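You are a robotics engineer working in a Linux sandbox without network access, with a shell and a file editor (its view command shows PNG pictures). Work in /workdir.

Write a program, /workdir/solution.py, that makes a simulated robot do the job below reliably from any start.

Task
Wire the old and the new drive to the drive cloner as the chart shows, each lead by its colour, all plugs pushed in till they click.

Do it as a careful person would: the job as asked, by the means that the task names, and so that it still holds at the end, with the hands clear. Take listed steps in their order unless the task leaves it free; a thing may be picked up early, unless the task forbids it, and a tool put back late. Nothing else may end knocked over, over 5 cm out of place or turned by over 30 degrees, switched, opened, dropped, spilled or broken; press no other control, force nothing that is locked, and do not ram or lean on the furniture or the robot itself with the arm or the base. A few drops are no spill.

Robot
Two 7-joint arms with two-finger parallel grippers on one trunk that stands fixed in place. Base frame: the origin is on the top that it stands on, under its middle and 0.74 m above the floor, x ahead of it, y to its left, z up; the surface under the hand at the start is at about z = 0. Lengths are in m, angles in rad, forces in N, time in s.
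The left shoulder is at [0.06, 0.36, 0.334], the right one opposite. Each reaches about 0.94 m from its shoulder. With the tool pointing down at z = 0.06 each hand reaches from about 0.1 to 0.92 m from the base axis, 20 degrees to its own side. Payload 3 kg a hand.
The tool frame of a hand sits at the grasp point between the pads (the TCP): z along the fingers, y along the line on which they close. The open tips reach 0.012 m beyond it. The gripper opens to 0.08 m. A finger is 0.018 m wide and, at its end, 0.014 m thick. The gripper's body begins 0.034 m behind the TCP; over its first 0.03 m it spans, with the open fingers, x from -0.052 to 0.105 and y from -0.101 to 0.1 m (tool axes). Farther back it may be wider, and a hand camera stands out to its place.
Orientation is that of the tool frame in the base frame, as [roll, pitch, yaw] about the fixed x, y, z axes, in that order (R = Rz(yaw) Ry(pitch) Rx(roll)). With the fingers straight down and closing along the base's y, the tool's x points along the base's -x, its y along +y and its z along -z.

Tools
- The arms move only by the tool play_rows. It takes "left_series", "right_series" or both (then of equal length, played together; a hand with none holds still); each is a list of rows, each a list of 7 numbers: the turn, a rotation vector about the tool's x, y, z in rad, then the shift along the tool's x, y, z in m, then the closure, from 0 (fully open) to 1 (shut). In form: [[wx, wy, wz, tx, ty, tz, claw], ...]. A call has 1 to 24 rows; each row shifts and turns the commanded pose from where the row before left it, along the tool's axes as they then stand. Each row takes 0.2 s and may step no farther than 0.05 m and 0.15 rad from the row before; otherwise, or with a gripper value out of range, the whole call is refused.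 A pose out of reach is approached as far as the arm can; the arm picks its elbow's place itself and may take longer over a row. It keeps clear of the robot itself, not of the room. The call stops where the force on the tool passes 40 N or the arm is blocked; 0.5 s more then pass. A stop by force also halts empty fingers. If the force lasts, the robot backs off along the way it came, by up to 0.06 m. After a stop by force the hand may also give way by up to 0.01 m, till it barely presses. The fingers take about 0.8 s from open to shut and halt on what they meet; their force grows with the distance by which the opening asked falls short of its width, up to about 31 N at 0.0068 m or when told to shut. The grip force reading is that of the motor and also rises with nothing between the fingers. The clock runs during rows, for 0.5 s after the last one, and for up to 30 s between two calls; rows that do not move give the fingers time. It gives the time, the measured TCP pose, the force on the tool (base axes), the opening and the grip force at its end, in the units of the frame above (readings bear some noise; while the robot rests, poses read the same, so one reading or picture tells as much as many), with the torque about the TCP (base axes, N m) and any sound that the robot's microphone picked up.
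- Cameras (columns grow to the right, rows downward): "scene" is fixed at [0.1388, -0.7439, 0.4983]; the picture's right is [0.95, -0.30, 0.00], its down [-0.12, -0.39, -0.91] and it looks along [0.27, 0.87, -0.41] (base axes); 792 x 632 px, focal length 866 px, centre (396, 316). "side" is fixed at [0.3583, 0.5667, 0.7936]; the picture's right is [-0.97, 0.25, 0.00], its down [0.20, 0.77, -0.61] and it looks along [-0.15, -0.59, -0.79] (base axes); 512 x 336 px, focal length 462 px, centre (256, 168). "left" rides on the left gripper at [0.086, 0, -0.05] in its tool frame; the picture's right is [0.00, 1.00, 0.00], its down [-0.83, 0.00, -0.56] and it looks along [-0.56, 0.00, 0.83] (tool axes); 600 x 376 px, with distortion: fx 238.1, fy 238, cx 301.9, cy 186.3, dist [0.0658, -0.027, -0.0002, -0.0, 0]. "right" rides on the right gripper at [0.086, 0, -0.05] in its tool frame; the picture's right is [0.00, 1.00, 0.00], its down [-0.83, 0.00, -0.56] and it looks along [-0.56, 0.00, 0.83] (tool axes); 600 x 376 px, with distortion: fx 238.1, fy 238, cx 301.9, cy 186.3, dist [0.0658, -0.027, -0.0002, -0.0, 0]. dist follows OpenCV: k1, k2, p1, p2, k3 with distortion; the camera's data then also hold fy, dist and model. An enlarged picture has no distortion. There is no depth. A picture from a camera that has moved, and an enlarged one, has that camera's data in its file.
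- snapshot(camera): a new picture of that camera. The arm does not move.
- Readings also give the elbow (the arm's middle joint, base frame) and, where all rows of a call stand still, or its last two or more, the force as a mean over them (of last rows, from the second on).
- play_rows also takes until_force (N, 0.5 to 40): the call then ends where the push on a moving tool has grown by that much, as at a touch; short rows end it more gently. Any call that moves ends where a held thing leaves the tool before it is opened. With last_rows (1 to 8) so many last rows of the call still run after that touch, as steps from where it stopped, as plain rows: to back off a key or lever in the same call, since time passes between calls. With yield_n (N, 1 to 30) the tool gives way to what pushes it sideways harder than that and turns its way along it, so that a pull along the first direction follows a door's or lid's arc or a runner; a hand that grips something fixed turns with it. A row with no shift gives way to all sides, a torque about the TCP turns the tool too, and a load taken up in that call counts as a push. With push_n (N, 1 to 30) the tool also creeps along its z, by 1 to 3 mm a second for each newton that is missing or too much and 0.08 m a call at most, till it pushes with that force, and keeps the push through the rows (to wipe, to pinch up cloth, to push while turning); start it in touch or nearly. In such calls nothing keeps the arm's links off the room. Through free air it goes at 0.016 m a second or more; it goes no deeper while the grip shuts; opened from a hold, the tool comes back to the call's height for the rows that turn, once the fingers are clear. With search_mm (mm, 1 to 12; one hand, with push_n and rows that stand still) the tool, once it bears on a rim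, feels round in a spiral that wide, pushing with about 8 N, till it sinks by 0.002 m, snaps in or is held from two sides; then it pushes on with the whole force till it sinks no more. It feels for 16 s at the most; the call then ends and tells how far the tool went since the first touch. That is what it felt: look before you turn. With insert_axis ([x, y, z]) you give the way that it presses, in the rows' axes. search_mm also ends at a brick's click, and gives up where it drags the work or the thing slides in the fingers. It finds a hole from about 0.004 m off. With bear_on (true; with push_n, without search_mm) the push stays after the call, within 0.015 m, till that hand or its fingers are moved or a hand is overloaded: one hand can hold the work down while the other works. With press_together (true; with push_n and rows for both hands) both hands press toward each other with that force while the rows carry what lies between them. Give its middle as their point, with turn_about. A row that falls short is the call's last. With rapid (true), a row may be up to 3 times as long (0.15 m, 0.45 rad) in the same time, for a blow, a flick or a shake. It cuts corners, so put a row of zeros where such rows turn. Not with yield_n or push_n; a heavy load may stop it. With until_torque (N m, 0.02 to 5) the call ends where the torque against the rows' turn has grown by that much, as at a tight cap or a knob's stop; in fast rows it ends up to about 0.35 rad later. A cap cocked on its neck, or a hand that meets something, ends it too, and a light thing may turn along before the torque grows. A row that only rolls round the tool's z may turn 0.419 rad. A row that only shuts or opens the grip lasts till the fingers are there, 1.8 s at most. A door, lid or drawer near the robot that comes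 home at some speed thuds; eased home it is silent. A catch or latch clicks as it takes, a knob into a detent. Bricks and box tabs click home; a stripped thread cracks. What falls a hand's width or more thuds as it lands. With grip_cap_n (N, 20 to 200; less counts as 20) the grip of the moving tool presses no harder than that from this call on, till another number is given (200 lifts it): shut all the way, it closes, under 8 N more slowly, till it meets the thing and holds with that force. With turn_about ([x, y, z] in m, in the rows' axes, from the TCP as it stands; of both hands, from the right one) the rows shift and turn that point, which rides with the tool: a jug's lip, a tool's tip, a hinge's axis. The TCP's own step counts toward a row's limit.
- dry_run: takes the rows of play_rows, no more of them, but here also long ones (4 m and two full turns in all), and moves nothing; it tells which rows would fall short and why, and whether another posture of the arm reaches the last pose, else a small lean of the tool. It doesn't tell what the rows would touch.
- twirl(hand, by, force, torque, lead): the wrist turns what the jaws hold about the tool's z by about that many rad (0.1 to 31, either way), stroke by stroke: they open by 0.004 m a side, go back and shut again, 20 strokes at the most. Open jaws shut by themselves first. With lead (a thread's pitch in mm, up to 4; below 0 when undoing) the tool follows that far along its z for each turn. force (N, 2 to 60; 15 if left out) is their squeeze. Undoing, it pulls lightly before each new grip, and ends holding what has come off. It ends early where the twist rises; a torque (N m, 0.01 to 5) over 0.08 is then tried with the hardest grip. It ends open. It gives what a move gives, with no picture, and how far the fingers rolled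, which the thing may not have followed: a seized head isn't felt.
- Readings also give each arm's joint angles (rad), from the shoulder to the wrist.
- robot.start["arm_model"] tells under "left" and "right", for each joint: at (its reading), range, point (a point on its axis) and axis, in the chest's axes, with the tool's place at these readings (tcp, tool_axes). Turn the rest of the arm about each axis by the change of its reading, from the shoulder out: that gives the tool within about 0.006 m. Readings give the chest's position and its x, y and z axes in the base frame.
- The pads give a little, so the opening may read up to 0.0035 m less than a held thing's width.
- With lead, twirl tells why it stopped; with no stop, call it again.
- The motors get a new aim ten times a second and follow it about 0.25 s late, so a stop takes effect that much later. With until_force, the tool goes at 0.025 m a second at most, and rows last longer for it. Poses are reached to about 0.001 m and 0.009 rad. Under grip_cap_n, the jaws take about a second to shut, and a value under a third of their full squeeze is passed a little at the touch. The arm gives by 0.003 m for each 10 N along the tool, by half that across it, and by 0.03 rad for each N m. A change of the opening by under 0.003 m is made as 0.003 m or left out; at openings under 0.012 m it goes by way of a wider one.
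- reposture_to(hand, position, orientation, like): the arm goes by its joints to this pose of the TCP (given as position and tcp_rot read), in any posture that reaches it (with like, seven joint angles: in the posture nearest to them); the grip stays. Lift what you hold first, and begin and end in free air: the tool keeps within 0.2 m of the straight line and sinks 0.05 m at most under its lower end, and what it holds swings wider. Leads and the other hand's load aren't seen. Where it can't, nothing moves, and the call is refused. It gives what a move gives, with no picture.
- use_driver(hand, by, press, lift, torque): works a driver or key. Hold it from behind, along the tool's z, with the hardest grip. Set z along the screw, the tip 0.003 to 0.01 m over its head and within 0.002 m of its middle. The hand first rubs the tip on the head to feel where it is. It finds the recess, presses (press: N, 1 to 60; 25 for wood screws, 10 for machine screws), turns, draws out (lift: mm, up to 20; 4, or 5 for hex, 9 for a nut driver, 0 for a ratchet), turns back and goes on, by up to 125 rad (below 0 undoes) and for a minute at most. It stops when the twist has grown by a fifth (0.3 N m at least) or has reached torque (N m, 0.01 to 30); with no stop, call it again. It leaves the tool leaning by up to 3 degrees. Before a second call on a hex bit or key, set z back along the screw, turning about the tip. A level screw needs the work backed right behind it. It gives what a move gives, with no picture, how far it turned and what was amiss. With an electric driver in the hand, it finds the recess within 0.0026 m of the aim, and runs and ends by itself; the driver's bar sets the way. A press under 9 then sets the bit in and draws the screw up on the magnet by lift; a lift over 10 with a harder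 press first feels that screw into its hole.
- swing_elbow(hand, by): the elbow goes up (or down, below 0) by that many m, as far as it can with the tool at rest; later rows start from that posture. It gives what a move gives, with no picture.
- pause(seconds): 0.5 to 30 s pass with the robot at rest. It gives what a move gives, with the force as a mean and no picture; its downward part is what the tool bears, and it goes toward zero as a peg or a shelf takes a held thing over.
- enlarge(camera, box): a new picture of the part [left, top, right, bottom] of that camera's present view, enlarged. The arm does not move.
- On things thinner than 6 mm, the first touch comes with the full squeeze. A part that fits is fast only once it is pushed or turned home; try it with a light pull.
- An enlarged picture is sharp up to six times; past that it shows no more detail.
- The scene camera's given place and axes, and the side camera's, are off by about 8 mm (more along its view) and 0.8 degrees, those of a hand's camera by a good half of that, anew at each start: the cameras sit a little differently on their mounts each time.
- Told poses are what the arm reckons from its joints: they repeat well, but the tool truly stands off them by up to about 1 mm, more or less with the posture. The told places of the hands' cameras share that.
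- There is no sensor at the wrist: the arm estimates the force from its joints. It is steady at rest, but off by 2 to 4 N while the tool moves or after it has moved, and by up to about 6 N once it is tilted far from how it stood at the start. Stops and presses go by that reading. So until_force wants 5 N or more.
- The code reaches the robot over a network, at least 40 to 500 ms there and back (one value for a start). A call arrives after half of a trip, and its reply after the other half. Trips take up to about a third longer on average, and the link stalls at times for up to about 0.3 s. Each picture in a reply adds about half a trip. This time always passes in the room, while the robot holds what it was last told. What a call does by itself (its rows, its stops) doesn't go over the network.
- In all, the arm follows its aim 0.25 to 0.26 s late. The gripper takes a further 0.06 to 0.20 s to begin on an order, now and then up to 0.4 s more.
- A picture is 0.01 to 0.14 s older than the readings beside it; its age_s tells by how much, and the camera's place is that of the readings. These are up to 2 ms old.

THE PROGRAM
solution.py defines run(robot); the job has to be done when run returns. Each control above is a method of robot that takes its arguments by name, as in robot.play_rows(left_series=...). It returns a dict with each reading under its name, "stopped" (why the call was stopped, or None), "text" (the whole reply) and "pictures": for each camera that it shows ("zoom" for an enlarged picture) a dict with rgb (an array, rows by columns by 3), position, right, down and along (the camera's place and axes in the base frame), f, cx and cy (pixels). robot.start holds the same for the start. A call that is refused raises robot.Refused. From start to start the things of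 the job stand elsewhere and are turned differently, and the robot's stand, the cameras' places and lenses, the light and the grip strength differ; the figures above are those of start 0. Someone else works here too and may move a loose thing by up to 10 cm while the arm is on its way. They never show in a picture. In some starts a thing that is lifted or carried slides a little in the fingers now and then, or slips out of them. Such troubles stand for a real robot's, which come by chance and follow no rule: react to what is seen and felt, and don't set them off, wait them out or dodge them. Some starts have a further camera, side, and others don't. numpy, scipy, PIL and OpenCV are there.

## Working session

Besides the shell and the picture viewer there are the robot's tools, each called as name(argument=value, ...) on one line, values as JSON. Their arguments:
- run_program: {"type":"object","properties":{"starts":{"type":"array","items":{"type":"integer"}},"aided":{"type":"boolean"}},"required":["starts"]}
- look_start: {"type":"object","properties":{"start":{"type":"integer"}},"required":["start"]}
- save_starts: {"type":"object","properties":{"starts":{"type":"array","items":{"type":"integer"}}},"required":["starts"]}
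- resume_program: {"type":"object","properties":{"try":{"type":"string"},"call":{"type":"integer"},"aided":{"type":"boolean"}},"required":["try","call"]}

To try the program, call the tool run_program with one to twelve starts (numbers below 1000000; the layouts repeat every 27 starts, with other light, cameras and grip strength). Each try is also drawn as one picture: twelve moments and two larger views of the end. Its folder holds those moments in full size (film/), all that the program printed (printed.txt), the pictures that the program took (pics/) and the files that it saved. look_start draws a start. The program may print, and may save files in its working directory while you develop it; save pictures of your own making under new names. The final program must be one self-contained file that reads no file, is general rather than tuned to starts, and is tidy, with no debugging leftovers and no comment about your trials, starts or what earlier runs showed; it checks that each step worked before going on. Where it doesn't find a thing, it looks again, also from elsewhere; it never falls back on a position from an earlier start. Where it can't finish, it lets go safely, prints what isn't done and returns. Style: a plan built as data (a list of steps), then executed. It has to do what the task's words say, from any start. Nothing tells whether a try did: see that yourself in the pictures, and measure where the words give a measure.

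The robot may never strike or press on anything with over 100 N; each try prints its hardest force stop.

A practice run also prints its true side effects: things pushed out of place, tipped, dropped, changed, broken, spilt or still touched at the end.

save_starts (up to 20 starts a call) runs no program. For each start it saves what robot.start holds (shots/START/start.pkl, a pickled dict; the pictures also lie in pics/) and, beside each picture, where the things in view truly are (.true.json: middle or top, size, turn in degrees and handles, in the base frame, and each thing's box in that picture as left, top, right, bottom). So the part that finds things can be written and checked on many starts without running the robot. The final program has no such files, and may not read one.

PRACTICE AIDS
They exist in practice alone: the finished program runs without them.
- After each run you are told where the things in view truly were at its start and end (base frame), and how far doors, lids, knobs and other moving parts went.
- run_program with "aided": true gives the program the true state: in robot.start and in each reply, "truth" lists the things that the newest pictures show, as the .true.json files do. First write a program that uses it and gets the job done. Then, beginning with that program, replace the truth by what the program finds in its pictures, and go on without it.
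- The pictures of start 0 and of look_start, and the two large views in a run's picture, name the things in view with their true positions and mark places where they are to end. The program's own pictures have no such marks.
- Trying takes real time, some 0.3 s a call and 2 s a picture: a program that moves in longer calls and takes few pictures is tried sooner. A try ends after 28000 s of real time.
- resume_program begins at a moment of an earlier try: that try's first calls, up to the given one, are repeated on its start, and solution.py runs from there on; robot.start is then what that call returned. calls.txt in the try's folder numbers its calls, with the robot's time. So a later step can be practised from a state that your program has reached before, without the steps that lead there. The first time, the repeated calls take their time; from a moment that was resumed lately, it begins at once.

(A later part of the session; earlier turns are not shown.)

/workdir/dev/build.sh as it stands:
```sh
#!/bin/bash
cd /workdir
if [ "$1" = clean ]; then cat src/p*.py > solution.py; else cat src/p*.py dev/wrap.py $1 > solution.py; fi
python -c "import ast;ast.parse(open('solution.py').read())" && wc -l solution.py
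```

run_program(starts=[540000,540002,540003,540005,540006,540009,540012,540015,540019,540020,540022,540025])

```text
start 540000: the program ran to its end; ended at 695 s after 505 calls; force stops 0; side effects: none; picture: runs/029_start540000/film.png
truly, at the start (base frame, m): yellow power lead middle [0.168, 0.071, 0.004]; yellow plug middle [0.258, 0.12, 0.005], turned -87.0 degrees; yellow plug middle [0.263, 0.03, 0.005], turned -88.0 degrees; red data lead middle [0.192, 0.187, 0.003]; red plug middle [0.269, 0.256, 0.005], turned -74.0 degrees; red plug middle [0.294, 0.169, 0.005], turned -74.0 degrees; blue data lead middle [0.168, -0.1, 0.003]; blue plug middle [0.269, -0.084, 0.005], turned -107.0 degrees; blue plug middle [0.243, -0.17, 0.005], turned -107.0 degrees; green power lead middle [0.227, 0.046, 0.003]; green plug middle [0.333, 0.056, 0.005], turned -111.0 degrees; green plug middle [0.294, -0.027, 0.005], turned -107.0 degrees; wiring chart middle [0.599, -0.019, 0.133], turned -90.0 degrees
truly, at the end (base frame, m): yellow power lead middle [0.262, 0.121, 0.019]; yellow plug middle [0.352, 0.17, 0.036], turned -90.0 degrees; yellow plug middle [0.352, 0.072, 0.036], turned -90.0 degrees; red data lead middle [0.274, 0.127, 0.026]; red plug middle [0.352, 0.23, 0.036], turned -90.0 degrees; red plug middle [0.352, 0.025, 0.036], turned -90.0 degrees; blue data lead middle [0.274, -0.127, 0.023]; blue plug middle [0.352, -0.025, 0.036], turned -89.0 degrees; blue plug middle [0.352, -0.23, 0.036], turned -90.0 degrees; green power lead middle [0.262, -0.121, 0.022]; green plug middle [0.352, -0.072, 0.036], turned -90.0 degrees; green plug middle [0.352, -0.17, 0.036], turned -90.0 degrees; thumb nut middle [0.185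, -0.696, 0.102], turned -90.0 degrees; fan guard middle [0.165, -0.676, 0.091], turned -90.0 degrees; new filter middle [0.165, -0.676, 0.083], turned -90.0 degrees; leaflet middle [0.444, -0.7, 0.133], turned -90.0 degrees
All plugs are in.

start 540002: the program ran to its end; ended at 982 s after 746 calls; force stops 0; side effects: none; picture: runs/029_start540002/film.png
truly, at the start (base frame, m): yellow power lead middle [0.223, 0.093, 0.003]; yellow plug middle [0.321, 0.128, 0.005], turned -96.0 degrees; yellow plug middle [0.311, 0.038, 0.005], turned -96.0 degrees; red data lead middle [0.2, 0.194, 0.003]; red plug middle [0.254, 0.281, 0.005], turned -58.0 degrees; red plug middle [0.303, 0.205, 0.005], turned -58.0 degrees; blue data lead middle [0.233, -0.256, 0.003]; blue plug middle [0.324, -0.209, 0.005], turned -89.0 degrees; blue plug middle [0.326, -0.299, 0.005], turned -89.0 degrees; green power lead middle [0.189, -0.126, 0.003]; green plug middle [0.259, -0.051, 0.005], turned -68.0 degrees; green plug middle [0.292, -0.135, 0.005], turned -68.0 degrees; wiring chart middle [0.59, 0.01, 0.133], turned -89.0 degrees
truly, at the end (base frame, m): yellow power lead middle [0.262, 0.12, 0.019]; yellow plug middle [0.352, 0.17, 0.036], turned -88.0 degrees; yellow plug middle [0.352, 0.072, 0.036], turned -90.0 degrees; red data lead middle [0.274, 0.127, 0.026]; red plug middle [0.352, 0.23, 0.036], turned -89.0 degrees; red plug middle [0.352, 0.025, 0.036], turned -90.0 degrees; blue data lead middle [0.273, -0.127, 0.027]; blue plug middle [0.352, -0.025, 0.036], turned -89.0 degrees; blue plug middle [0.352, -0.23, 0.037], turned -91.0 degrees; green power lead middle [0.262, -0.12, 0.02]; green plug middle [0.352, -0.072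, 0.036], turned -90.0 degrees; green plug middle [0.352, -0.17, 0.036], turned -91.0 degrees; thumb nut middle [0.185, -0.696, 0.102], turned -90.0 degrees; fan guard middle [0.165, -0.676, 0.091], turned -90.0 degrees; new filter middle [0.165, -0.676, 0.083], turned -90.0 degrees; leaflet middle [0.444, -0.7, 0.133], turned -90.0 degrees
Trying to plug in the other end of the lead: the left arm does not reach [ 0.234 -0.223  0.2  ].
Trying to plug in the other end of the lead: the left arm does not reach [ 0.231 -0.213  0.2  ].
Trying to plug in the other end of the lead: the left arm does not reach [ 0.234 -0.223  0.2  ].
Trying to plug in the other end of the lead: the left arm does not reach [ 0.219 -0.216  0.2  ].
Trying to plug in the other end of the lead: the left arm does not reach [ 0.219 -0.216  0.2  ].
All plugs are in.

start 540003: the program ran to its end; ended at 677 s after 471 calls; force stops 0; side effects: none; picture: runs/029_start540003/film.png
truly, at the start (base frame, m): yellow power lead middle [0.228, 0.036, 0.003]; yellow plug middle [0.306, 0.104, 0.005], turned -75.0 degrees; yellow plug middle [0.329, 0.018, 0.005], turned -75.0 degrees; red data lead middle [0.233, 0.269, 0.003]; red plug middle [0.33, 0.303, 0.005], turned -96.0 degrees; red plug middle [0.32, 0.214, 0.005], turned -96.0 degrees; blue data lead middle [0.228, -0.245, 0.003]; blue plug middle [0.312, -0.185, 0.005], turned -80.0 degrees; blue plug middle [0.327, -0.273, 0.005], turned -80.0 degrees; green power lead middle [0.223, -0.095, 0.003]; green plug middle [0.306, -0.035, 0.005], turned -80.0 degrees; green plug middle [0.322, -0.123, 0.005], turned -80.0 degrees; wiring chart middle [0.644, 0.0, 0.133], turned -90.0 degrees
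truly, at the end (base frame, m): yellow power lead middle [0.312, 0.121, 0.021]; yellow plug middle [0.402, 0.17, 0.037], turned -90.0 degrees; yellow plug middle [0.402, 0.072, 0.036], turned -90.0 degrees; red data lead middle [0.324, 0.126, 0.028]; red plug middle [0.402, 0.23, 0.036], turned -89.0 degrees; red plug middle [0.402, 0.025, 0.037], turned -90.0 degrees; blue data lead middle [0.325, -0.127, 0.027]; blue plug middle [0.402, -0.025, 0.037], turned -90.0 degrees; blue plug middle [0.402, -0.23, 0.036], turned -91.0 degrees; green power lead middle [0.312, -0.12, 0.02]; green plug middle [0.402, -0.072, 0.036], turned -90.0 degrees; green plug middle [0.402, -0.17, 0.036], turned -90.0 degrees; thumb nut middle [0.235, -0.696, 0.102], turned -90.0 degrees; thumb nut middle [0.195, -0.656, 0.102], turned -90.0 degrees; fan guard middle [0.215, -0.676, 0.091], turned -90.0 degrees; new filter middle [0.215, -0.676, 0.083], turned -90.0 degrees
All plugs are in.

start 540005: the program ran to its end; ended at 641 s after 466 calls; force stops 0; side effects: none; picture: runs/029_start540005/film.png
truly, at the start (base frame, m): yellow power lead middle [0.238, 0.007, 0.003]; yellow plug middle [0.322, 0.068, 0.005], turned -80.0 degrees; yellow plug middle [0.338, -0.021, 0.005], turned -80.0 degrees; red data lead middle [0.254, 0.201, 0.003]; red plug middle [0.357, 0.2, 0.005], turned -117.0 degrees; red plug middle [0.317, 0.119, 0.005], turned -117.0 degrees; blue data lead middle [0.288, -0.209, 0.003]; blue plug middle [0.39, -0.221, 0.005], turned -122.0 degrees; blue plug middle [0.341, -0.296, 0.005], turned -122.0 degrees; green power lead middle [0.264, -0.099, 0.003]; green plug middle [0.363, -0.079, 0.005], turned -99.0 degrees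; green plug middle [0.348, -0.143, 0.005], turned -91.0 degrees; wiring chart middle [0.648, -0.003, 0.133], turned -90.0 degrees
truly, at the end (base frame, m): yellow power lead middle [0.312, 0.071, 0.019]; yellow plug middle [0.402, 0.12, 0.036], turned -90.0 degrees; yellow plug middle [0.402, 0.022, 0.036], turned -90.0 degrees; red data lead middle [0.325, 0.078, 0.027]; red plug middle [0.402, 0.18, 0.036], turned -90.0 degrees; red plug middle [0.402, -0.025, 0.037], turned -90.0 degrees; blue data lead middle [0.324, -0.177, 0.027]; blue plug middle [0.402, -0.075, 0.036], turned -89.0 degrees; blue plug middle [0.402, -0.28, 0.036], turned -90.0 degrees; green power lead middle [0.312, -0.17, 0.021]; green plug middle [0.402, -0.122, 0.036], turned -90.0 degrees; green plug middle [0.402, -0.22, 0.037], turned -90.0 degrees; thumb nut middle [0.235, -0.746, 0.102], turned -90.0 degrees; thumb nut middle [0.195, -0.706, 0.102], turned -90.0 degrees; fan guard middle [0.215, -0.726, 0.091], turned -90.0 degrees; new filter middle [0.215, -0.726, 0.083], turned -90.0 degrees
All plugs are in.

start 540006: the program ran to its end; ended at 580 s after 415 calls; force stops 0; side effects: none; picture: runs/029_start540006/film.png
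truly, at the start (base frame, m): yellow power lead middle [0.256, 0.019, 0.003]; yellow plug middle [0.339, 0.081, 0.005], turned -79.0 degrees; yellow plug middle [0.356, -0.008, 0.005], turned -79.0 degrees; red data lead middle [0.153, 0.177, 0.003]; red plug middle [0.249, 0.212, 0.005], turned -96.0 degrees; red plug middle [0.24, 0.122, 0.005], turned -96.0 degrees; blue data lead middle [0.273, -0.222, 0.003]; blue plug middle [0.369, -0.17, 0.005], turned -96.0 degrees; blue plug middle [0.36, -0.259, 0.005], turned -96.0 degrees; green power lead middle [0.188, -0.113, 0.003]; green plug middle [0.284, -0.077, 0.005], turned -95.0 degrees; green plug middle [0.276, -0.166, 0.005], turned -95.0 degrees; wiring chart middle [0.644, -0.05, 0.133], turned -90.0 degrees
truly, at the end (base frame, m): yellow power lead middle [0.312, 0.07, 0.02]; yellow plug middle [0.402, 0.12, 0.036], turned -90.0 degrees; yellow plug middle [0.402, 0.022, 0.037], turned -89.0 degrees; red data lead middle [0.324, 0.078, 0.027]; red plug middle [0.402, 0.18, 0.036], turned -88.0 degrees; red plug middle [0.402, -0.025, 0.036], turned -90.0 degrees; blue data lead middle [0.325, -0.184, 0.023]; blue plug middle [0.402, -0.075, 0.036], turned -89.0 degrees; blue plug middle [0.402, -0.28, 0.036], turned -91.0 degrees; green power lead middle [0.312, -0.171, 0.022]; green plug middle [0.402, -0.122, 0.036], turned -90.0 degrees; green plug middle [0.403, -0.22, 0.036], turned -90.0 degrees; thumb nut middle [0.235, -0.746, 0.102], turned -90.0 degrees; thumb nut middle [0.195, -0.706, 0.102], turned -90.0 degrees; fan guard middle [0.215, -0.726, 0.091], turned -90.0 degrees; new filter middle [0.215, -0.726, 0.083], turned -90.0 degrees
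All plugs are in.

start 540009: the program ran to its end; ended at 1146 s after 659 calls; force stops 0; side effects: none; picture: runs/029_start540009/film.png
truly, at the start (base frame, m): yellow power lead middle [0.197, 0.03, 0.003]; yellow plug middle [0.3, 0.032, 0.005], turned -114.0 degrees; yellow plug middle [0.263, -0.05, 0.005], turned -114.0 degrees; red data lead middle [0.29, 0.095, 0.003]; red plug middle [0.386, 0.109, 0.005], turned -101.0 degrees; red plug middle [0.369, 0.02, 0.005], turned -101.0 degrees; blue data lead middle [0.318, -0.397, 0.003]; blue plug middle [0.372, -0.31, 0.005], turned -58.0 degrees; blue plug middle [0.42, -0.386, 0.005], turned -58.0 degrees; green power lead middle [0.292, -0.112, 0.003]; green plug middle [0.371, -0.045, 0.005], turned -76.0 degrees; green plug middle [0.393, -0.133, 0.005], turned -75.0 degrees; wiring chart middle [0.64, -0.034, 0.133], turned -91.0 degrees
truly, at the end (base frame, m): yellow power lead middle [0.311, 0.071, 0.022]; yellow plug middle [0.402, 0.12, 0.036], turned -90.0 degrees; yellow plug middle [0.402, 0.022, 0.036], turned -90.0 degrees; red data lead middle [0.325, 0.082, 0.023]; red plug middle [0.402, 0.179, 0.036], turned -88.0 degrees; red plug middle [0.402, -0.025, 0.036], turned -90.0 degrees; blue data lead middle [0.323, -0.177, 0.028]; blue plug middle [0.401, -0.075, 0.037], turned -90.0 degrees; blue plug middle [0.402, -0.28, 0.036], turned -92.0 degrees; green power lead middle [0.346, -0.134, 0.043]; green plug middle [0.402, -0.122, 0.036], turned -90.0 degrees; green plug middle [0.402, -0.22, 0.036], turned -91.0 degrees; thumb nut middle [0.235, -0.746, 0.102], turned -90.0 degrees; thumb nut middle [0.195, -0.706, 0.102], turned -90.0 degrees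; fan guard middle [0.215, -0.726, 0.091], turned -90.0 degrees; new filter middle [0.215, -0.726, 0.083], turned -90.0 degrees
Trying to plug in one end of the lead: a blue plug is not seen.
All plugs are in.

start 540012: the program ran to its end; ended at 851 s after 523 calls; force stops 0; side effects: none; picture: runs/029_start540012/film.png
truly, at the start (base frame, m): yellow power lead middle [0.276, -0.015, 0.003]; yellow plug middle [0.348, 0.06, 0.005], turned -70.0 degrees; yellow plug middle [0.379, -0.025, 0.005], turned -70.0 degrees; red data lead middle [0.258, 0.163, 0.003]; red plug middle [0.341, 0.224, 0.005], turned -79.0 degrees; red plug middle [0.358, 0.136, 0.005], turned -79.0 degrees; blue data lead middle [0.271, -0.194, 0.003]; blue plug middle [0.366, -0.153, 0.005], turned -92.0 degrees; blue plug middle [0.362, -0.243, 0.005], turned -92.0 degrees; green power lead middle [0.21, -0.099, 0.003]; green plug middle [0.313, -0.091, 0.005], turned -111.0 degrees; green plug middle [0.28, -0.175, 0.006], turned -111.0 degrees; wiring chart middle [0.647, -0.043, 0.133], turned -89.0 degrees
truly, at the end (base frame, m): yellow power lead middle [0.312, 0.071, 0.02]; yellow plug middle [0.402, 0.12, 0.036], turned -90.0 degrees; yellow plug middle [0.402, 0.022, 0.036], turned -90.0 degrees; red data lead middle [0.324, 0.077, 0.026]; red plug middle [0.402, 0.18, 0.036], turned -88.0 degrees; red plug middle [0.402, -0.025, 0.036], turned -90.0 degrees; blue data lead middle [0.325, -0.178, 0.021]; blue plug middle [0.402, -0.076, 0.036], turned -88.0 degrees; blue plug middle [0.403, -0.28, 0.036], turned -91.0 degrees; green power lead middle [0.312, -0.167, 0.02]; green plug middle [0.403, -0.122, 0.036], turned -90.0 degrees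; green plug middle [0.402, -0.22, 0.036], turned -90.0 degrees; thumb nut middle [0.235, -0.746, 0.102], turned -90.0 degrees; thumb nut middle [0.195, -0.706, 0.102], turned -90.0 degrees; fan guard middle [0.215, -0.726, 0.091], turned -90.0 degrees; new filter middle [0.215, -0.726, 0.083], turned -90.0 degrees
All plugs are in.

start 540015: the program ran to its end; ended at 976 s after 667 calls; force stops 0; side effects: none; picture: runs/029_start540015/film.png
truly, at the start (base frame, m): yellow power lead middle [0.209, 0.058, 0.004]; yellow plug middle [0.313, 0.054, 0.006], turned -118.0 degrees; yellow plug middle [0.269, -0.026, 0.006], turned -118.0 degrees; red data lead middle [0.291, 0.042, 0.003]; red plug middle [0.356, 0.121, 0.005], turned -65.0 degrees; red plug middle [0.394, 0.04, 0.005], turned -64.0 degrees; blue data lead middle [0.263, -0.233, 0.003]; blue plug middle [0.365, -0.239, 0.005], turned -119.0 degrees; blue plug middle [0.321, -0.317, 0.005], turned -119.0 degrees; green power lead middle [0.252, -0.049, 0.003]; green plug middle [0.351, -0.02, 0.005], turned -97.0 degrees; green plug middle [0.336, -0.109, 0.005], turned -100.0 degrees; wiring chart middle [0.644, -0.05, 0.133], turned -90.0 degrees; red scrap tray middle [0.23, -0.565, 0.013], turned -90.0 degrees
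truly, at the end (base frame, m): yellow power lead middle [0.312, 0.072, 0.02]; yellow plug middle [0.402, 0.12, 0.036], turned -90.0 degrees; yellow plug middle [0.402, 0.022, 0.036], turned -89.0 degrees; red data lead middle [0.323, 0.075, 0.027]; red plug middle [0.401, 0.179, 0.037], turned -86.0 degrees; red plug middle [0.402, -0.025, 0.036], turned -90.0 degrees; blue data lead middle [0.324, -0.177, 0.024]; blue plug middle [0.402, -0.075, 0.036], turned -88.0 degrees; blue plug middle [0.402, -0.28, 0.036], turned -92.0 degrees; green power lead middle [0.311, -0.17, 0.023]; green plug middle [0.402, -0.122, 0.036], turned -90.0 degrees; green plug middle [0.402, -0.22, 0.036], turned -90.0 degrees; thumb nut middle [0.235, -0.746, 0.102], turned -90.0 degrees; thumb nut middle [0.195, -0.706, 0.102], turned -90.0 degrees; fan guard middle [0.215, -0.726, 0.091], turned -90.0 degrees; new filter middle [0.215, -0.726, 0.083], turned -90.0 degrees
All plugs are in.

start 540019: the program ran to its end; ended at 752 s after 531 calls; force stops 0; side effects: none; picture: runs/029_start540019/film.png
truly, at the start (base frame, m): yellow power lead middle [0.228, 0.04, 0.003]; yellow plug middle [0.325, 0.076, 0.005], turned -95.0 degrees; yellow plug middle [0.317, -0.014, 0.005], turned -95.0 degrees; red data lead middle [0.293, 0.232, 0.003]; red plug middle [0.384, 0.282, 0.005], turned -87.0 degrees; red plug middle [0.388, 0.192, 0.005], turned -87.0 degrees; blue data lead middle [0.265, -0.335, 0.003]; blue plug middle [0.335, -0.26, 0.005], turned -69.0 degrees; blue plug middle [0.367, -0.344, 0.005], turned -69.0 degrees; green power lead middle [0.201, -0.16, 0.003]; green plug middle [0.252, -0.071, 0.005], turned -55.0 degrees;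 green plug middle [0.303, -0.144, 0.005], turned -55.0 degrees; wiring chart middle [0.643, -0.053, 0.133], turned -90.0 degrees
truly, at the end (base frame, m): yellow power lead middle [0.312, 0.071, 0.019]; yellow plug middle [0.402, 0.12, 0.036], turned -90.0 degrees; yellow plug middle [0.402, 0.022, 0.036], turned -90.0 degrees; red data lead middle [0.324, 0.078, 0.026]; red plug middle [0.402, 0.18, 0.036], turned -90.0 degrees; red plug middle [0.402, -0.024, 0.036], turned -91.0 degrees; blue data lead middle [0.324, -0.177, 0.026]; blue plug middle [0.402, -0.075, 0.036], turned -90.0 degrees; blue plug middle [0.402, -0.28, 0.036], turned -91.0 degrees; green power lead middle [0.312, -0.17, 0.019]; green plug middle [0.402, -0.122, 0.036], turned -90.0 degrees; green plug middle [0.402, -0.22, 0.036], turned -90.0 degrees; thumb nut middle [0.235, -0.746, 0.102], turned -90.0 degrees; thumb nut middle [0.195, -0.706, 0.102], turned -90.0 degrees; fan guard middle [0.215, -0.726, 0.091], turned -90.0 degrees; new filter middle [0.215, -0.726, 0.083], turned -90.0 degrees
All plugs are in.

start 540020: the program ran to its end; ended at 1062 s after 686 calls; force stops 0; side effects: none; picture: runs/029_start540020/film.png
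truly, at the start (base frame, m): yellow power lead middle [0.25, 0.081, 0.003]; yellow plug middle [0.353, 0.068, 0.005], turned -123.0 degrees; yellow plug middle [0.303, -0.007, 0.005], turned -123.0 degrees; red data lead middle [0.276, 0.287, 0.003]; red plug middle [0.378, 0.272, 0.005], turned -124.0 degrees; red plug middle [0.327, 0.198, 0.005], turned -124.0 degrees; blue data lead middle [0.272, -0.36, 0.003]; blue plug middle [0.346, -0.288, 0.005], turned -72.0 degrees; blue plug middle [0.374, -0.374, 0.005], turned -72.0 degrees; green power lead middle [0.297, -0.071, 0.003]; green plug middle [0.394, -0.033, 0.005], turned -95.0 degrees; green plug middle [0.386, -0.122, 0.005], turned -95.0 degrees; wiring chart middle [0.648, -0.052, 0.133], turned -90.0 degrees; leaflet middle [0.494, -0.75, 0.133], turned -90.0 degrees
truly, at the end (base frame, m): yellow power lead middle [0.312, 0.071, 0.02]; yellow plug middle [0.402, 0.12, 0.036], turned -90.0 degrees; yellow plug middle [0.402, 0.022, 0.036], turned -90.0 degrees; red data lead middle [0.325, 0.079, 0.027]; red plug middle [0.402, 0.18, 0.036], turned -89.0 degrees; red plug middle [0.402, -0.025, 0.036], turned -90.0 degrees; blue data lead middle [0.325, -0.175, 0.026]; blue plug middle [0.402, -0.075, 0.036], turned -89.0 degrees; blue plug middle [0.402, -0.28, 0.037], turned -90.0 degrees; green power lead middle [0.312, -0.174, 0.019]; green plug middle [0.402, -0.122, 0.036], turned -90.0 degrees; green plug middle [0.403, -0.22, 0.036], turned -90.0 degrees; thumb nut middle [0.235, -0.746, 0.102], turned -90.0 degrees; thumb nut middle [0.195, -0.706, 0.102], turned -90.0 degrees; fan guard middle [0.215, -0.726, 0.091], turned -90.0 degrees; new filter middle [0.215, -0.726, 0.083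], turned -90.0 degrees
Trying to plug in the other end of the lead: the left arm does not reach [ 0.262 -0.247  0.2  ].
All plugs are in.

start 540022: the program ran to its end; ended at 790 s after 569 calls; force stops 0; side effects: none; picture: runs/029_start540022/film.png
truly, at the start (base frame, m): yellow power lead middle [0.239, 0.023, 0.003]; yellow plug middle [0.333, 0.066, 0.005], turned -92.0 degrees; yellow plug middle [0.33, -0.024, 0.005], turned -92.0 degrees; red data lead middle [0.252, 0.144, 0.003]; red plug middle [0.325, 0.216, 0.005], turned -71.0 degrees; red plug middle [0.354, 0.131, 0.005], turned -71.0 degrees; blue data lead middle [0.303, -0.389, 0.003]; blue plug middle [0.363, -0.305, 0.005], turned -61.0 degrees; blue plug middle [0.406, -0.384, 0.005], turned -61.0 degrees; green power lead middle [0.202, -0.068, 0.003]; green plug middle [0.304, -0.082, 0.005], turned -123.0 degrees; green plug middle [0.254, -0.157, 0.005], turned -123.0 degrees; wiring chart middle [0.644, -0.05, 0.133], turned -90.0 degrees
truly, at the end (base frame, m): yellow power lead middle [0.312, 0.071, 0.02]; yellow plug middle [0.402, 0.12, 0.036], turned -89.0 degrees; yellow plug middle [0.402, 0.022, 0.036], turned -90.0 degrees; red data lead middle [0.325, 0.078, 0.027]; red plug middle [0.402, 0.18, 0.036], turned -89.0 degrees; red plug middle [0.402, -0.025, 0.036], turned -90.0 degrees; blue data lead middle [0.324, -0.176, 0.026]; blue plug middle [0.402, -0.075, 0.036], turned -90.0 degrees; blue plug middle [0.402, -0.28, 0.036], turned -91.0 degrees; green power lead middle [0.314, -0.165, 0.019]; green plug middle [0.403, -0.122, 0.036], turned -90.0 degrees; green plug middle [0.402, -0.22, 0.036], turned -90.0 degrees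; thumb nut middle [0.235, -0.746, 0.102], turned -90.0 degrees; thumb nut middle [0.195, -0.706, 0.102], turned -90.0 degrees; fan guard middle [0.215, -0.726, 0.091], turned -90.0 degrees; new filter middle [0.215, -0.726, 0.083], turned -90.0 degrees
All plugs are in.

start 540025: the program ran to its end; ended at 877 s after 501 calls; force stops 0; side effects: none; picture: runs/029_start540025/film.png
truly, at the start (base frame, m): yellow power lead middle [0.24, 0.037, 0.003]; yellow plug middle [0.336, 0.077, 0.005], turned -93.0 degrees; yellow plug middle [0.33, -0.013, 0.005], turned -93.0 degrees; red data lead middle [0.291, 0.25, 0.003]; red plug middle [0.393, 0.239, 0.005], turned -122.0 degrees; red plug middle [0.345, 0.162, 0.005], turned -122.0 degrees; blue data lead middle [0.259, -0.169, 0.003]; blue plug middle [0.359, -0.149, 0.005], turned -104.0 degrees; blue plug middle [0.337, -0.236, 0.005], turned -104.0 degrees; green power lead middle [0.216, -0.104, 0.004]; green plug middle [0.317, -0.088, 0.005], turned -108.0 degrees; green plug middle [0.291, -0.174, 0.005], turned -106.0 degrees; wiring chart middle [0.636, -0.032, 0.133], turned -90.0 degrees; leaflet middle [0.494, -0.75, 0.133], turned -90.0 degrees; red scrap tray middle [0.23, -0.565, 0.013], turned -90.0 degrees
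truly, at the end (base frame, m): yellow power lead middle [0.312, 0.071, 0.019]; yellow plug middle [0.402, 0.12, 0.036], turned -90.0 degrees; yellow plug middle [0.402, 0.022, 0.036], turned -90.0 degrees; red data lead middle [0.325, 0.079, 0.027]; red plug middle [0.402, 0.18, 0.036], turned -90.0 degrees; red plug middle [0.402, -0.025, 0.037], turned -90.0 degrees; blue data lead middle [0.324, -0.178, 0.025]; blue plug middle [0.402, -0.075, 0.036], turned -89.0 degrees; blue plug middle [0.402, -0.28, 0.036], turned -90.0 degrees; green power lead middle [0.312, -0.171, 0.019]; green plug middle [0.402, -0.122, 0.036], turned -90.0 degrees; green plug middle [0.402, -0.22, 0.036], turned -90.0 degrees; thumb nut middle [0.235, -0.746, 0.102], turned -90.0 degrees; thumb nut middle [0.195, -0.706, 0.102], turned -90.0 degrees; fan guard middle [0.215, -0.726, 0.091], turned -90.0 degrees; new filter middle [0.215, -0.726, 0.083], turned -90.0 degrees
All plugs are in.
```

View /workdir/runs/029_start540009/film.png

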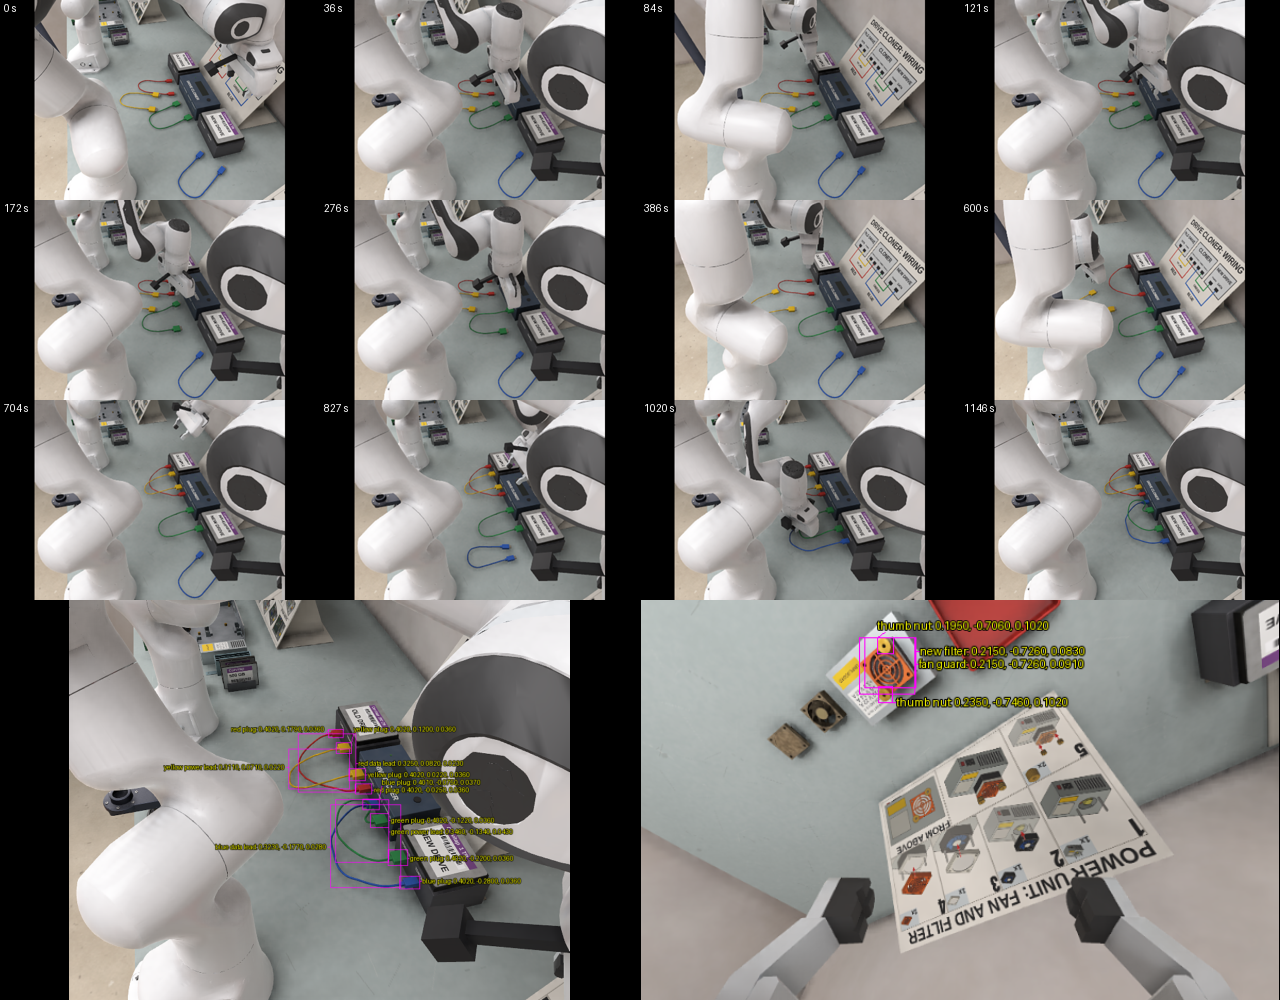

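View /workdir/runs/029_start540002/film.png

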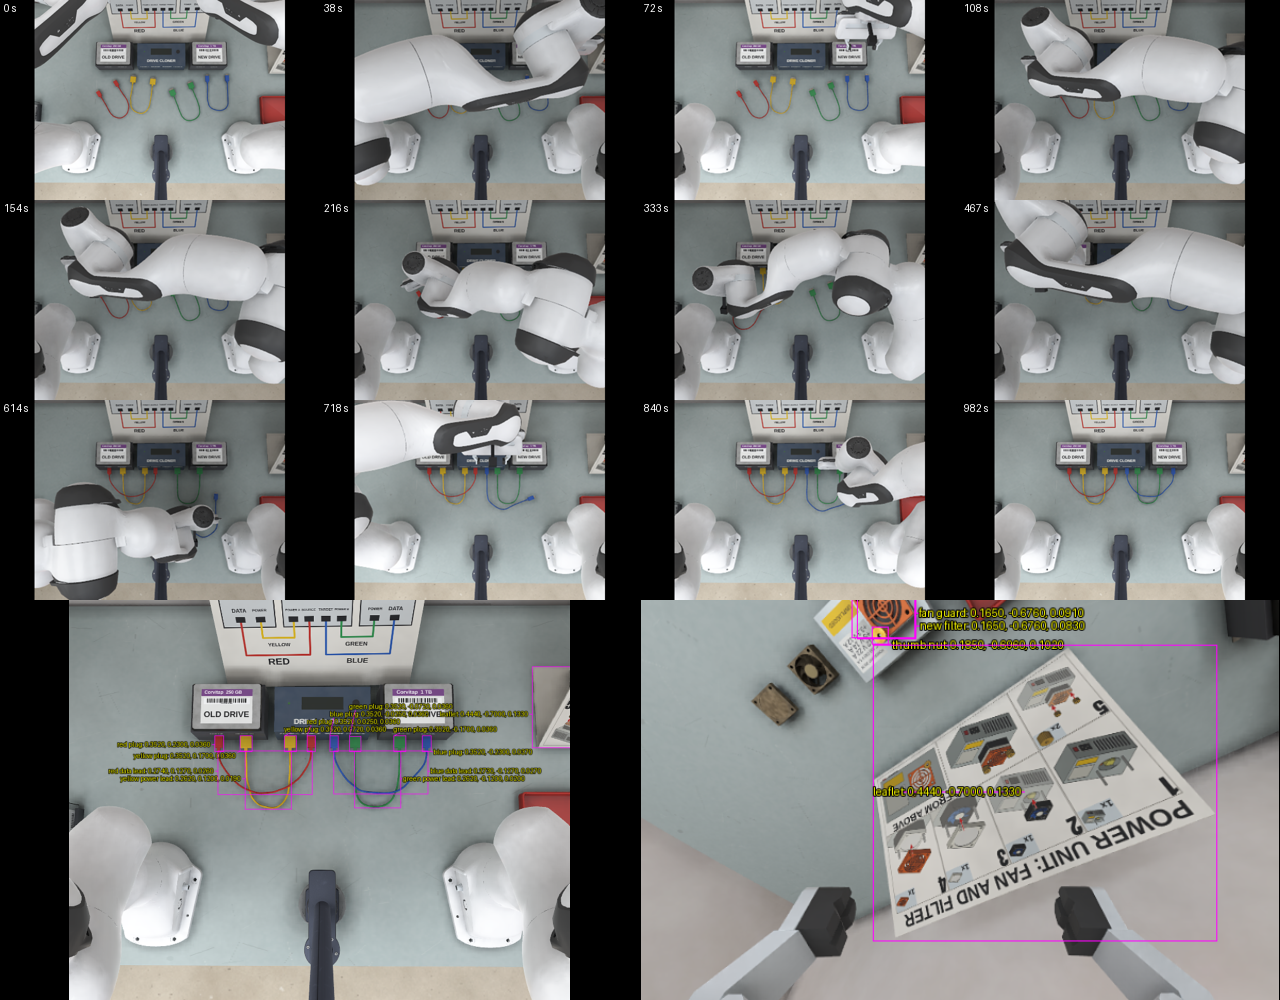

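```bash
cd /workdir && ls runs/029_start540002 && grep -n "reposture" runs/029_start540002/calls.txt | tail -70 | cut -c1-260; cat dev/wrap.py; cat dev/pick.py
```

```text
calls.txt
film
film.png
pics
printed.txt
solution.py
378:378 506.6 s reposture_to
381:381 509.5 s reposture_to
384:384 512.5 s reposture_to
387:387 515.2 s reposture_to
406:406 545.2 s reposture_to
409:409 548.1 s reposture_to
412:412 551.2 s reposture_to
415:415 553.9 s reposture_to
418:418 561.3 s reposture_to
434:434 583.9 s reposture_to
437:437 586.8 s reposture_to
440:440 589.8 s reposture_to
443:443 592.5 s reposture_to
446:446 599.4 s reposture_to
463:463 625.9 s reposture_to
466:466 628.8 s reposture_to
469:469 632.0 s reposture_to
472:472 634.7 s reposture_to
475:475 640.8 s reposture_to
497:497 677.8 s reposture_to
500:500 680.7 s reposture_to
503:503 683.7 s reposture_to
506:506 686.4 s reposture_to
512:512 695.7 s reposture_to
515:515 698.9 s reposture_to
518:518 701.7 s reposture_to
521:521 704.1 s reposture_to
527:527 713.6 s reposture_to
530:530 717.0 s reposture_to
533:533 719.8 s reposture_to
536:536 722.0 s reposture_to
542:542 731.2 s reposture_to
545:545 734.9 s reposture_to
548:548 737.9 s reposture_to
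551:551 740.6 s reposture_to
573:573 771.8 s reposture_to
576:576 774.7 s reposture_to
579:579 777.7 s reposture_to
582:582 780.4 s reposture_to
588:588 789.6 s reposture_to
591:591 792.6 s reposture_to
594:594 795.4 s reposture_to
597:597 797.9 s reposture_to
606:606 811.5 s reposture_to
607:607 815.9 s reposture_to
611:611 819.5 s reposture_to
615:615 823.2 s reposture_to
619:619 826.6 s reposture_to
623:623 830.1 s reposture_to
627:627 833.6 s reposture_to
631:631 837.9 s reposture_to
636:636 844.0 s reposture_to
639:639 846.4 s reposture_to
642:642 849.4 s reposture_to
645:645 852.3 s reposture_to
649:649 860.4 s reposture_to
671:671 893.5 s reposture_to
674:674 896.4 s reposture_to
677:677 899.4 s reposture_to
680:680 902.1 s reposture_to
704:704 946.7 s reposture_to
705:705 951.1 s reposture_to
709:709 954.7 s reposture_to
713:713 958.5 s reposture_to
717:717 962.0 s reposture_to
721:721 965.4 s reposture_to
725:725 968.8 s reposture_to
729:729 973.0 s reposture_to
734:734 981.5 s reposture_to
735:735 982.3 s reposture_to


# ================= development instrumentation (not part of the final program)
import pickle as _pk, functools as _ft, time as _tm
_LOG=open('log.txt','w'); _N=[0]; _J=[None]
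def _mm(v): return np.round(np.asarray(v)*1000,1).tolist()
def _log(*a):
    j=_J[0]
    print('[%d t=%.0f]'%(_N[0],max(a.readings['clock'] for a in j.arms) if j else 0),*a,file=_LOG,flush=True)
def _wrapm(cls,name,before=None,after=None):
    f=getattr(cls,name)
    @_ft.wraps(f)
    def g(*a,**k):
        if before: before(*a,**k)
        try: r=f(*a,**k)
        except Setback as e:
            if not getattr(e,'logged',0): _log('SETBACK in',name,e); e.logged=1
            raise
        if after: after(r,*a,**k)
        return r
    setattr(cls,name,g)
_wrapm(Job,'__init__',after=lambda r,j,robot:_J.__setitem__(0,j))
def _pl(p): return '%s %s yaw %.0f pitch %.0f roll %.0f m%.2f'%(p.colour,_mm(p.pose.place),np.degrees(p.pose.yaw),np.degrees(p.pose.pitch),np.degrees(np.arctan2(p.pose.axes[2,1],p.pose.axes[2,2])),p.match)
def _tl(t): return '%s yaw %.0f lean %.0f'%(_mm(t.place),np.degrees(yaw_of(-t.axes[:,0])),-np.degrees(t.pitch))
def _aplay(r,arm,steps,**o):
    _N[0]+=(len(steps)+23)//24
    R=arm.readings
    if r: r=r.replace('the force on the tool changed by as much as was asked','TOUCH').replace('it sank and bears again, or is held from two sides','SANK').split('; the commanded')[0].replace('stopped in ','')
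    if r or 'push_n' in o or R.get('heard'): _log('  play',arm.side,[v for k,v in o.items() if k!='insert_axis'],'->',r,R.get('heard'),_mm(arm.pose.place),'F',R[arm.side+'_contact_force'],'w',R[arm.side+'_width'],[v for k,v in R.items() if 'since the first' in k])
_wrapm(Arm,'play',after=_aplay)
_V=[0]
def _vinit(r,v,picture,cal):
    _N[0]+=1; _V[0]+=1; v.n=_N[0]
    _pk.dump(dict(pic={k:(cv2.imencode('.png',np.asarray(x))[1] if k=='rgb' else x) for k,x in picture.items()},mount=cal.mount,gains=cal.gains),open('v%04d.pkl'%v.n,'wb'))
_wrapm(View,'__init__',after=_vinit)
def _survey(leads,j,*a):
    sc=j.scene
    if getattr(sc,'logged',0): return
    sc.logged=1
    _log('survey',j.arm.side,[v.n for v in sc.views])
    for c in COLOURS:
        for p in sc.plugs(c,0.2): _log('      ',_pl(p))
    _pk.dump(dict(views=[v.n for v in sc.views],row=(j.row.place,j.row.axes),clicked=set(j.clicked),order=list(j.order),tried=list(j.tried),side=j.arm.side,ports=[(p.kind,p.pose.place,p.pose.axes) for p in j.arm.ports]),open('s%04d.pkl'%_N[0],'wb'))
_wrapm(Job,'survey',after=_survey)
_fit=fit_plug
def fit_plug(views,plug,spread,*a):
    r=_fit(views,plug,spread,*a)
    if len(views)==1:
        _log('  fit',views[0].n,_pl(r),'moved',_mm(plug.pose.to_local(r.pose.place)))
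        im=np.clip(views[0].rgb,0,255).astype(np.uint8)
        for p in views[0].project(r.pose.to_base(outline(r,r.pose.to_local(views[0].camera.place))[0])): cv2.circle(im,(int(np.clip(p[0],-9,999)+.5),int(np.clip(p[1],-9,999)+.5)),1,(255,255,255),-1)
        cv2.imwrite('fit%04d.jpg'%views[0].n,im[...,::-1])
    return r
_wrapm(Job,'find_ports',after=lambda r,j,a,arm:_log('ports',arm.side,'mount',_mm(arm.calibration.mount),[_mm(p.pose.place) for p in arm.ports]))
_wrapm(Job,'read_wiring',after=lambda r,j,a:_log('wiring',j.wiring))
_wrapm(Job,'choose_lead',after=lambda r,j,a:j.colour and _log('#### order',j.order,j.colour))
_wrapm(Job,'connect_end',before=lambda j,a,e:j.colour and _log('== connect',j.colour,e,'attempt',a))
_wrapm(Job,'take',before=lambda j,g:_log('take',j.arm.side,_pl(g.plug),'tool',_tl(g.tool),'clash %.1f cost %.1f slack %.3f strain %.3f'%(g.clash,g.cost,g.slack,j.arm.strain(g.tool))),after=lambda r,j,g:_log('  took w',j.arm.opening,_tl(j.arm.pose),j.arm.readings[j.arm.side+'_joint angles']))
_wrapm(Job,'draw_out',before=lambda j,pl,must_gain:pl and _log('DRAW',[(p.plug.colour,p.end) for p in pl],must_gain),after=lambda r,j,pl,must_gain:pl and _log('  drawn',r,_tl(j.arm.pose)))
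_wrapm(Surroundings,'open_place',after=lambda r,su,g,*a:_log('       option',g.plug.colour,_mm(g.plug.pose.place),'slack %.3f grip %.1f place %.1f'%(g.slack,g.cost,r[0]),r[1] and _tl(r[1])))
_wrapm(Job,'make_room')
_wrapm(Job,'ways_in',after=lambda r,j,*a,**k:_log('  ways',[(i,'unease %.3f clash %.1f'%(u,g.clash),arm.side) for u,g,arm,i in r[0]],'awkward',[p.end for p in r[1]]))
def _trav(r,arm,*a,**k):
    _N[0]+=1
    if arm.readings['stopped']: _log('  TRAVEL STOP',arm.readings['stopped'])
_wrapm(Arm,'travel',after=_trav)
def _rise(r,arm,*a):
    q=arm.readings[arm.side+'_joint angles']
    if abs(q[0])>2.3 or q[1]>1.0 and arm.readings[arm.side+'_elbow'][0]<0: _log('  CONTORTED',arm.side,_mm(arm.pose.place),q)
_wrapm(Arm,'rise',after=_rise)
_wrapm(Arm,'note',after=lambda r,arm,R:r and 'limit at' in r and _log('  FORCE',r[:100],_mm(arm.pose.place)))
_wrapm(Job,'plug_in',before=lambda j,g,i:_log('PLUG into',i))
_wrapm(Job,'measure_hold',after=lambda r,j,pl,port:_log('  hold',_mm(j.hold.place),'pitch %.1f'%np.degrees((tool_pose(np.zeros(3),0.0)@j.hold).pitch),'rim',_mm(port.pose.to_local(r.pose.place)) if r is not port else None))
_wrapm(Job,'push_home',after=lambda r,j,port:_log('  pushed',r,'short',_mm(seat_of(port).to_local((j.arm.pose@j.hold).place))))
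for _n in ('check_port','check_ports','find_devices','park'): _wrapm(Job,_n)

_LIMIT=1500
def _watch(*a,**k):
    j=_J[0]
    if max(m.readings['clock'] for m in j.arms)>_LIMIT: raise SystemExit('dev time limit')
_wrapm(Job,'survey',before=_watch)
import builtins as _b
def print(*a,**k):
    if k: return _b.print(*a,**k)
    if not str(a[0]).startswith('Trying'): _log('PRINT',*a); _b.print(*a)
"""pick.py run:n ... : surveys from above, or close fit pictures (run:fN)"""
from common import *
ims=[];labs=[]
for a in sys.argv[1:]:
    run,n=a.split(':'); run=run.replace('_','_start')
    if n[0]=='f': im=cv2.imread(f'/workdir/runs/{run}/fit{int(n[1:]):04d}.jpg')[...,::-1]
    elif n[0]=='v': im=to8(getview(run,int(n[1:])))
    else:
        d=pickle.load(open(f'/workdir/runs/{run}/s{int(n):04d}.pkl','rb'))
        im=ortho([getview(run,k) for k in d['views']],S.Pose(*d['row']),x0=-0.32,res=0.0015)
    c=np.zeros((290,460,3),np.uint8); k=min(460/im.shape[1],290/im.shape[0]); im=cv2.resize(im,None,fx=k,fy=k,interpolation=cv2.INTER_AREA)[:290,:460]; c[:im.shape[0],:im.shape[1]]=im
    ims.append(c); labs.append(a)
mont(ims,'/workdir/dev/m1.png',4,None,labs)
```

```bash
cd /workdir && sed -n 470,606p runs/029_start540002/calls.txt | awk '{printf "%s | ", $0} END {print ""}' | cut -c1-4000; ls runs/029_start540002/pics | wc -l; ls runs/029_start540002/film; dev/build.sh
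```

```text
470 632.8 s play_rows | 471 632.9 s enlarge | 472 634.7 s reposture_to | 473 635.5 s play_rows | 474 635.5 s enlarge | 475 640.8 s reposture_to | 476 641.9 s play_rows | 477 642.0 s enlarge | 478 643.6 s play_rows | 479 644.4 s play_rows | 480 645.2 s play_rows | 481 647.1 s play_rows | 482 649.4 s play_rows | 483 650.6 s play_rows | 484 652.1 s play_rows | 485 662.7 s play_rows | 486 664.3 s play_rows | 487 664.4 s enlarge | 488 665.4 s play_rows | 489 666.1 s play_rows | 490 670.4 s play_rows | 491 671.3 s play_rows | 492 672.3 s play_rows | 493 673.8 s play_rows | 494 674.8 s play_rows | 495 674.8 s enlarge | 496 676.1 s play_rows | 497 677.8 s reposture_to | 498 678.6 s play_rows | 499 678.6 s enlarge | 500 680.7 s reposture_to | 501 681.5 s play_rows | 502 681.5 s enlarge | 503 683.7 s reposture_to | 504 684.5 s play_rows | 505 684.5 s enlarge | 506 686.4 s reposture_to | 507 687.2 s play_rows | 508 687.2 s enlarge | 509 692.3 s play_rows | 510 693.0 s play_rows | 511 693.8 s play_rows | 512 695.7 s reposture_to | 513 697.0 s play_rows | 514 697.1 s enlarge | 515 698.9 s reposture_to | 516 699.6 s play_rows | 517 699.7 s enlarge | 518 701.7 s reposture_to | 519 702.4 s play_rows | 520 702.5 s enlarge | 521 704.1 s reposture_to | 522 704.9 s play_rows | 523 704.9 s enlarge | 524 709.9 s play_rows | 525 710.7 s play_rows | 526 711.5 s play_rows | 527 713.6 s reposture_to | 528 715.2 s play_rows | 529 715.2 s enlarge | 530 717.0 s reposture_to | 531 717.8 s play_rows | 532 717.9 s enlarge | 533 719.8 s reposture_to | 534 720.5 s play_rows | 535 720.6 s enlarge | 536 722.0 s reposture_to | 537 722.8 s play_rows | 538 722.9 s enlarge | 539 727.7 s play_rows | 540 728.5 s play_rows | 541 729.2 s play_rows | 542 731.2 s reposture_to | 543 732.8 s play_rows | 544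 732.8 s enlarge | 545 734.9 s reposture_to | 546 735.7 s play_rows | 547 735.8 s enlarge | 548 737.9 s reposture_to | 549 738.7 s play_rows | 550 738.7 s enlarge | 551 740.6 s reposture_to | 552 741.4 s play_rows | 553 741.4 s enlarge | 554 747.4 s play_rows | 555 748.9 s play_rows | 556 750.0 s play_rows | 557 750.1 s enlarge | 558 751.8 s play_rows | 559 753.7 s play_rows | 560 755.5 s play_rows | 561 756.4 s play_rows | 562 757.4 s play_rows | 563 760.4 s play_rows | 564 761.4 s play_rows | 565 763.1 s play_rows | 566 764.1 s play_rows | 567 765.3 s play_rows | 568 766.4 s play_rows | 569 767.8 s play_rows | 570 768.9 s play_rows | 571 769.7 s play_rows | 572 770.5 s play_rows | 573 771.8 s reposture_to | 574 772.6 s play_rows | 575 772.6 s enlarge | 576 774.7 s reposture_to | 577 775.5 s play_rows | 578 775.5 s enlarge | 579 777.7 s reposture_to | 580 778.5 s play_rows | 581 778.5 s enlarge | 582 780.4 s reposture_to | 583 781.1 s play_rows | 584 781.2 s enlarge | 585 786.3 s play_rows | 586 787.1 s play_rows | 587 787.9 s play_rows | 588 789.6 s reposture_to | 589 790.8 s play_rows | 590 790.9 s enlarge | 591 792.6 s reposture_to | 592 793.4 s play_rows | 593 793.4 s enlarge | 594 795.4 s reposture_to | 595 796.2 s play_rows | 596 796.2 s enlarge | 597 797.9 s reposture_to | 598 798.6 s play_rows | 599 798.7 s enlarge | 600 803.3 s play_rows | 601 804.1 s play_rows | 602 804.9 s play_rows | 603 806.1 s play_rows | 604 806.9 s play_rows | 605 807.6 s play_rows | 606 811.5 s reposture_to | 
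308
00_0s.png
01_38s.png
02_72s.png
03_108s.png
04_154s.png
05_216s.png
06_333s.png
07_467s.png
08_614s.png
09_718s.png
10_840s.png
11_982s.png
1545 solution.py
```

run_program(starts=[540002,540020])

```text
start 540002: the program ran to its end; ended at 851 s after 625 calls; force stops 0; side effects: none; picture: runs/030_start540002/film.png
truly, at the start (base frame, m): yellow power lead middle [0.223, 0.093, 0.003]; yellow plug middle [0.321, 0.128, 0.005], turned -96.0 degrees; yellow plug middle [0.311, 0.038, 0.005], turned -96.0 degrees; red data lead middle [0.2, 0.194, 0.003]; red plug middle [0.254, 0.281, 0.005], turned -58.0 degrees; red plug middle [0.303, 0.205, 0.005], turned -58.0 degrees; blue data lead middle [0.233, -0.256, 0.003]; blue plug middle [0.324, -0.209, 0.005], turned -89.0 degrees; blue plug middle [0.326, -0.299, 0.005], turned -89.0 degrees; green power lead middle [0.189, -0.126, 0.003]; green plug middle [0.259, -0.051, 0.005], turned -68.0 degrees; green plug middle [0.292, -0.135, 0.005], turned -68.0 degrees; wiring chart middle [0.59, 0.01, 0.133], turned -89.0 degrees
truly, at the end (base frame, m): yellow power lead middle [0.262, 0.12, 0.019]; yellow plug middle [0.352, 0.17, 0.036], turned -88.0 degrees; yellow plug middle [0.352, 0.072, 0.036], turned -90.0 degrees; red data lead middle [0.274, 0.127, 0.026]; red plug middle [0.352, 0.23, 0.036], turned -89.0 degrees; red plug middle [0.352, 0.025, 0.036], turned -90.0 degrees; blue data lead middle [0.274, -0.127, 0.028]; blue plug middle [0.352, -0.025, 0.036], turned -89.0 degrees; blue plug middle [0.352, -0.23, 0.037], turned -90.0 degrees; green power lead middle [0.262, -0.12, 0.021]; green plug middle [0.352, -0.072, 0.036], turned -90.0 degrees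; green plug middle [0.352, -0.17, 0.036], turned -91.0 degrees; thumb nut middle [0.185, -0.696, 0.102], turned -90.0 degrees; fan guard middle [0.165, -0.676, 0.091], turned -90.0 degrees; new filter middle [0.165, -0.676, 0.083], turned -90.0 degrees; leaflet middle [0.444, -0.7, 0.133], turned -90.0 degrees
All plugs are in.

start 540020: the program ran to its end; ended at 956 s after 625 calls; force stops 1, the hardest at 40 N; side effects: none; picture: runs/030_start540020/film.png
truly, at the start (base frame, m): yellow power lead middle [0.25, 0.081, 0.003]; yellow plug middle [0.353, 0.068, 0.005], turned -123.0 degrees; yellow plug middle [0.303, -0.007, 0.005], turned -123.0 degrees; red data lead middle [0.276, 0.287, 0.003]; red plug middle [0.378, 0.272, 0.005], turned -124.0 degrees; red plug middle [0.327, 0.198, 0.005], turned -124.0 degrees; blue data lead middle [0.272, -0.36, 0.003]; blue plug middle [0.346, -0.288, 0.005], turned -72.0 degrees; blue plug middle [0.374, -0.374, 0.005], turned -72.0 degrees; green power lead middle [0.297, -0.071, 0.003]; green plug middle [0.394, -0.033, 0.005], turned -95.0 degrees; green plug middle [0.386, -0.122, 0.005], turned -95.0 degrees; wiring chart middle [0.648, -0.052, 0.133], turned -90.0 degrees; leaflet middle [0.494, -0.75, 0.133], turned -90.0 degrees
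truly, at the end (base frame, m): yellow power lead middle [0.312, 0.071, 0.019]; yellow plug middle [0.402, 0.12, 0.036], turned -90.0 degrees; yellow plug middle [0.402, 0.022, 0.036], turned -90.0 degrees; red data lead middle [0.324, 0.079, 0.026]; red plug middle [0.402, 0.18, 0.036], turned -88.0 degrees; red plug middle [0.402, -0.025, 0.036], turned -90.0 degrees; blue data lead middle [0.324, -0.177, 0.027]; blue plug middle [0.402, -0.075, 0.037], turned -90.0 degrees; blue plug middle [0.402, -0.28, 0.036], turned -91.0 degrees; green power lead middle [0.312, -0.173, 0.02]; green plug middle [0.402, -0.122, 0.036], turned -90.0 degrees; green plug middle [0.403, -0.22, 0.036], turned -90.0 degrees; thumb nut middle [0.235, -0.746, 0.102], turned -90.0 degrees; thumb nut middle [0.195, -0.706, 0.102], turned -90.0 degrees; fan guard middle [0.215, -0.726, 0.091], turned -90.0 degrees; new filter middle [0.215, -0.726, 0.083], turned -90.0 degrees
All plugs are in.
```

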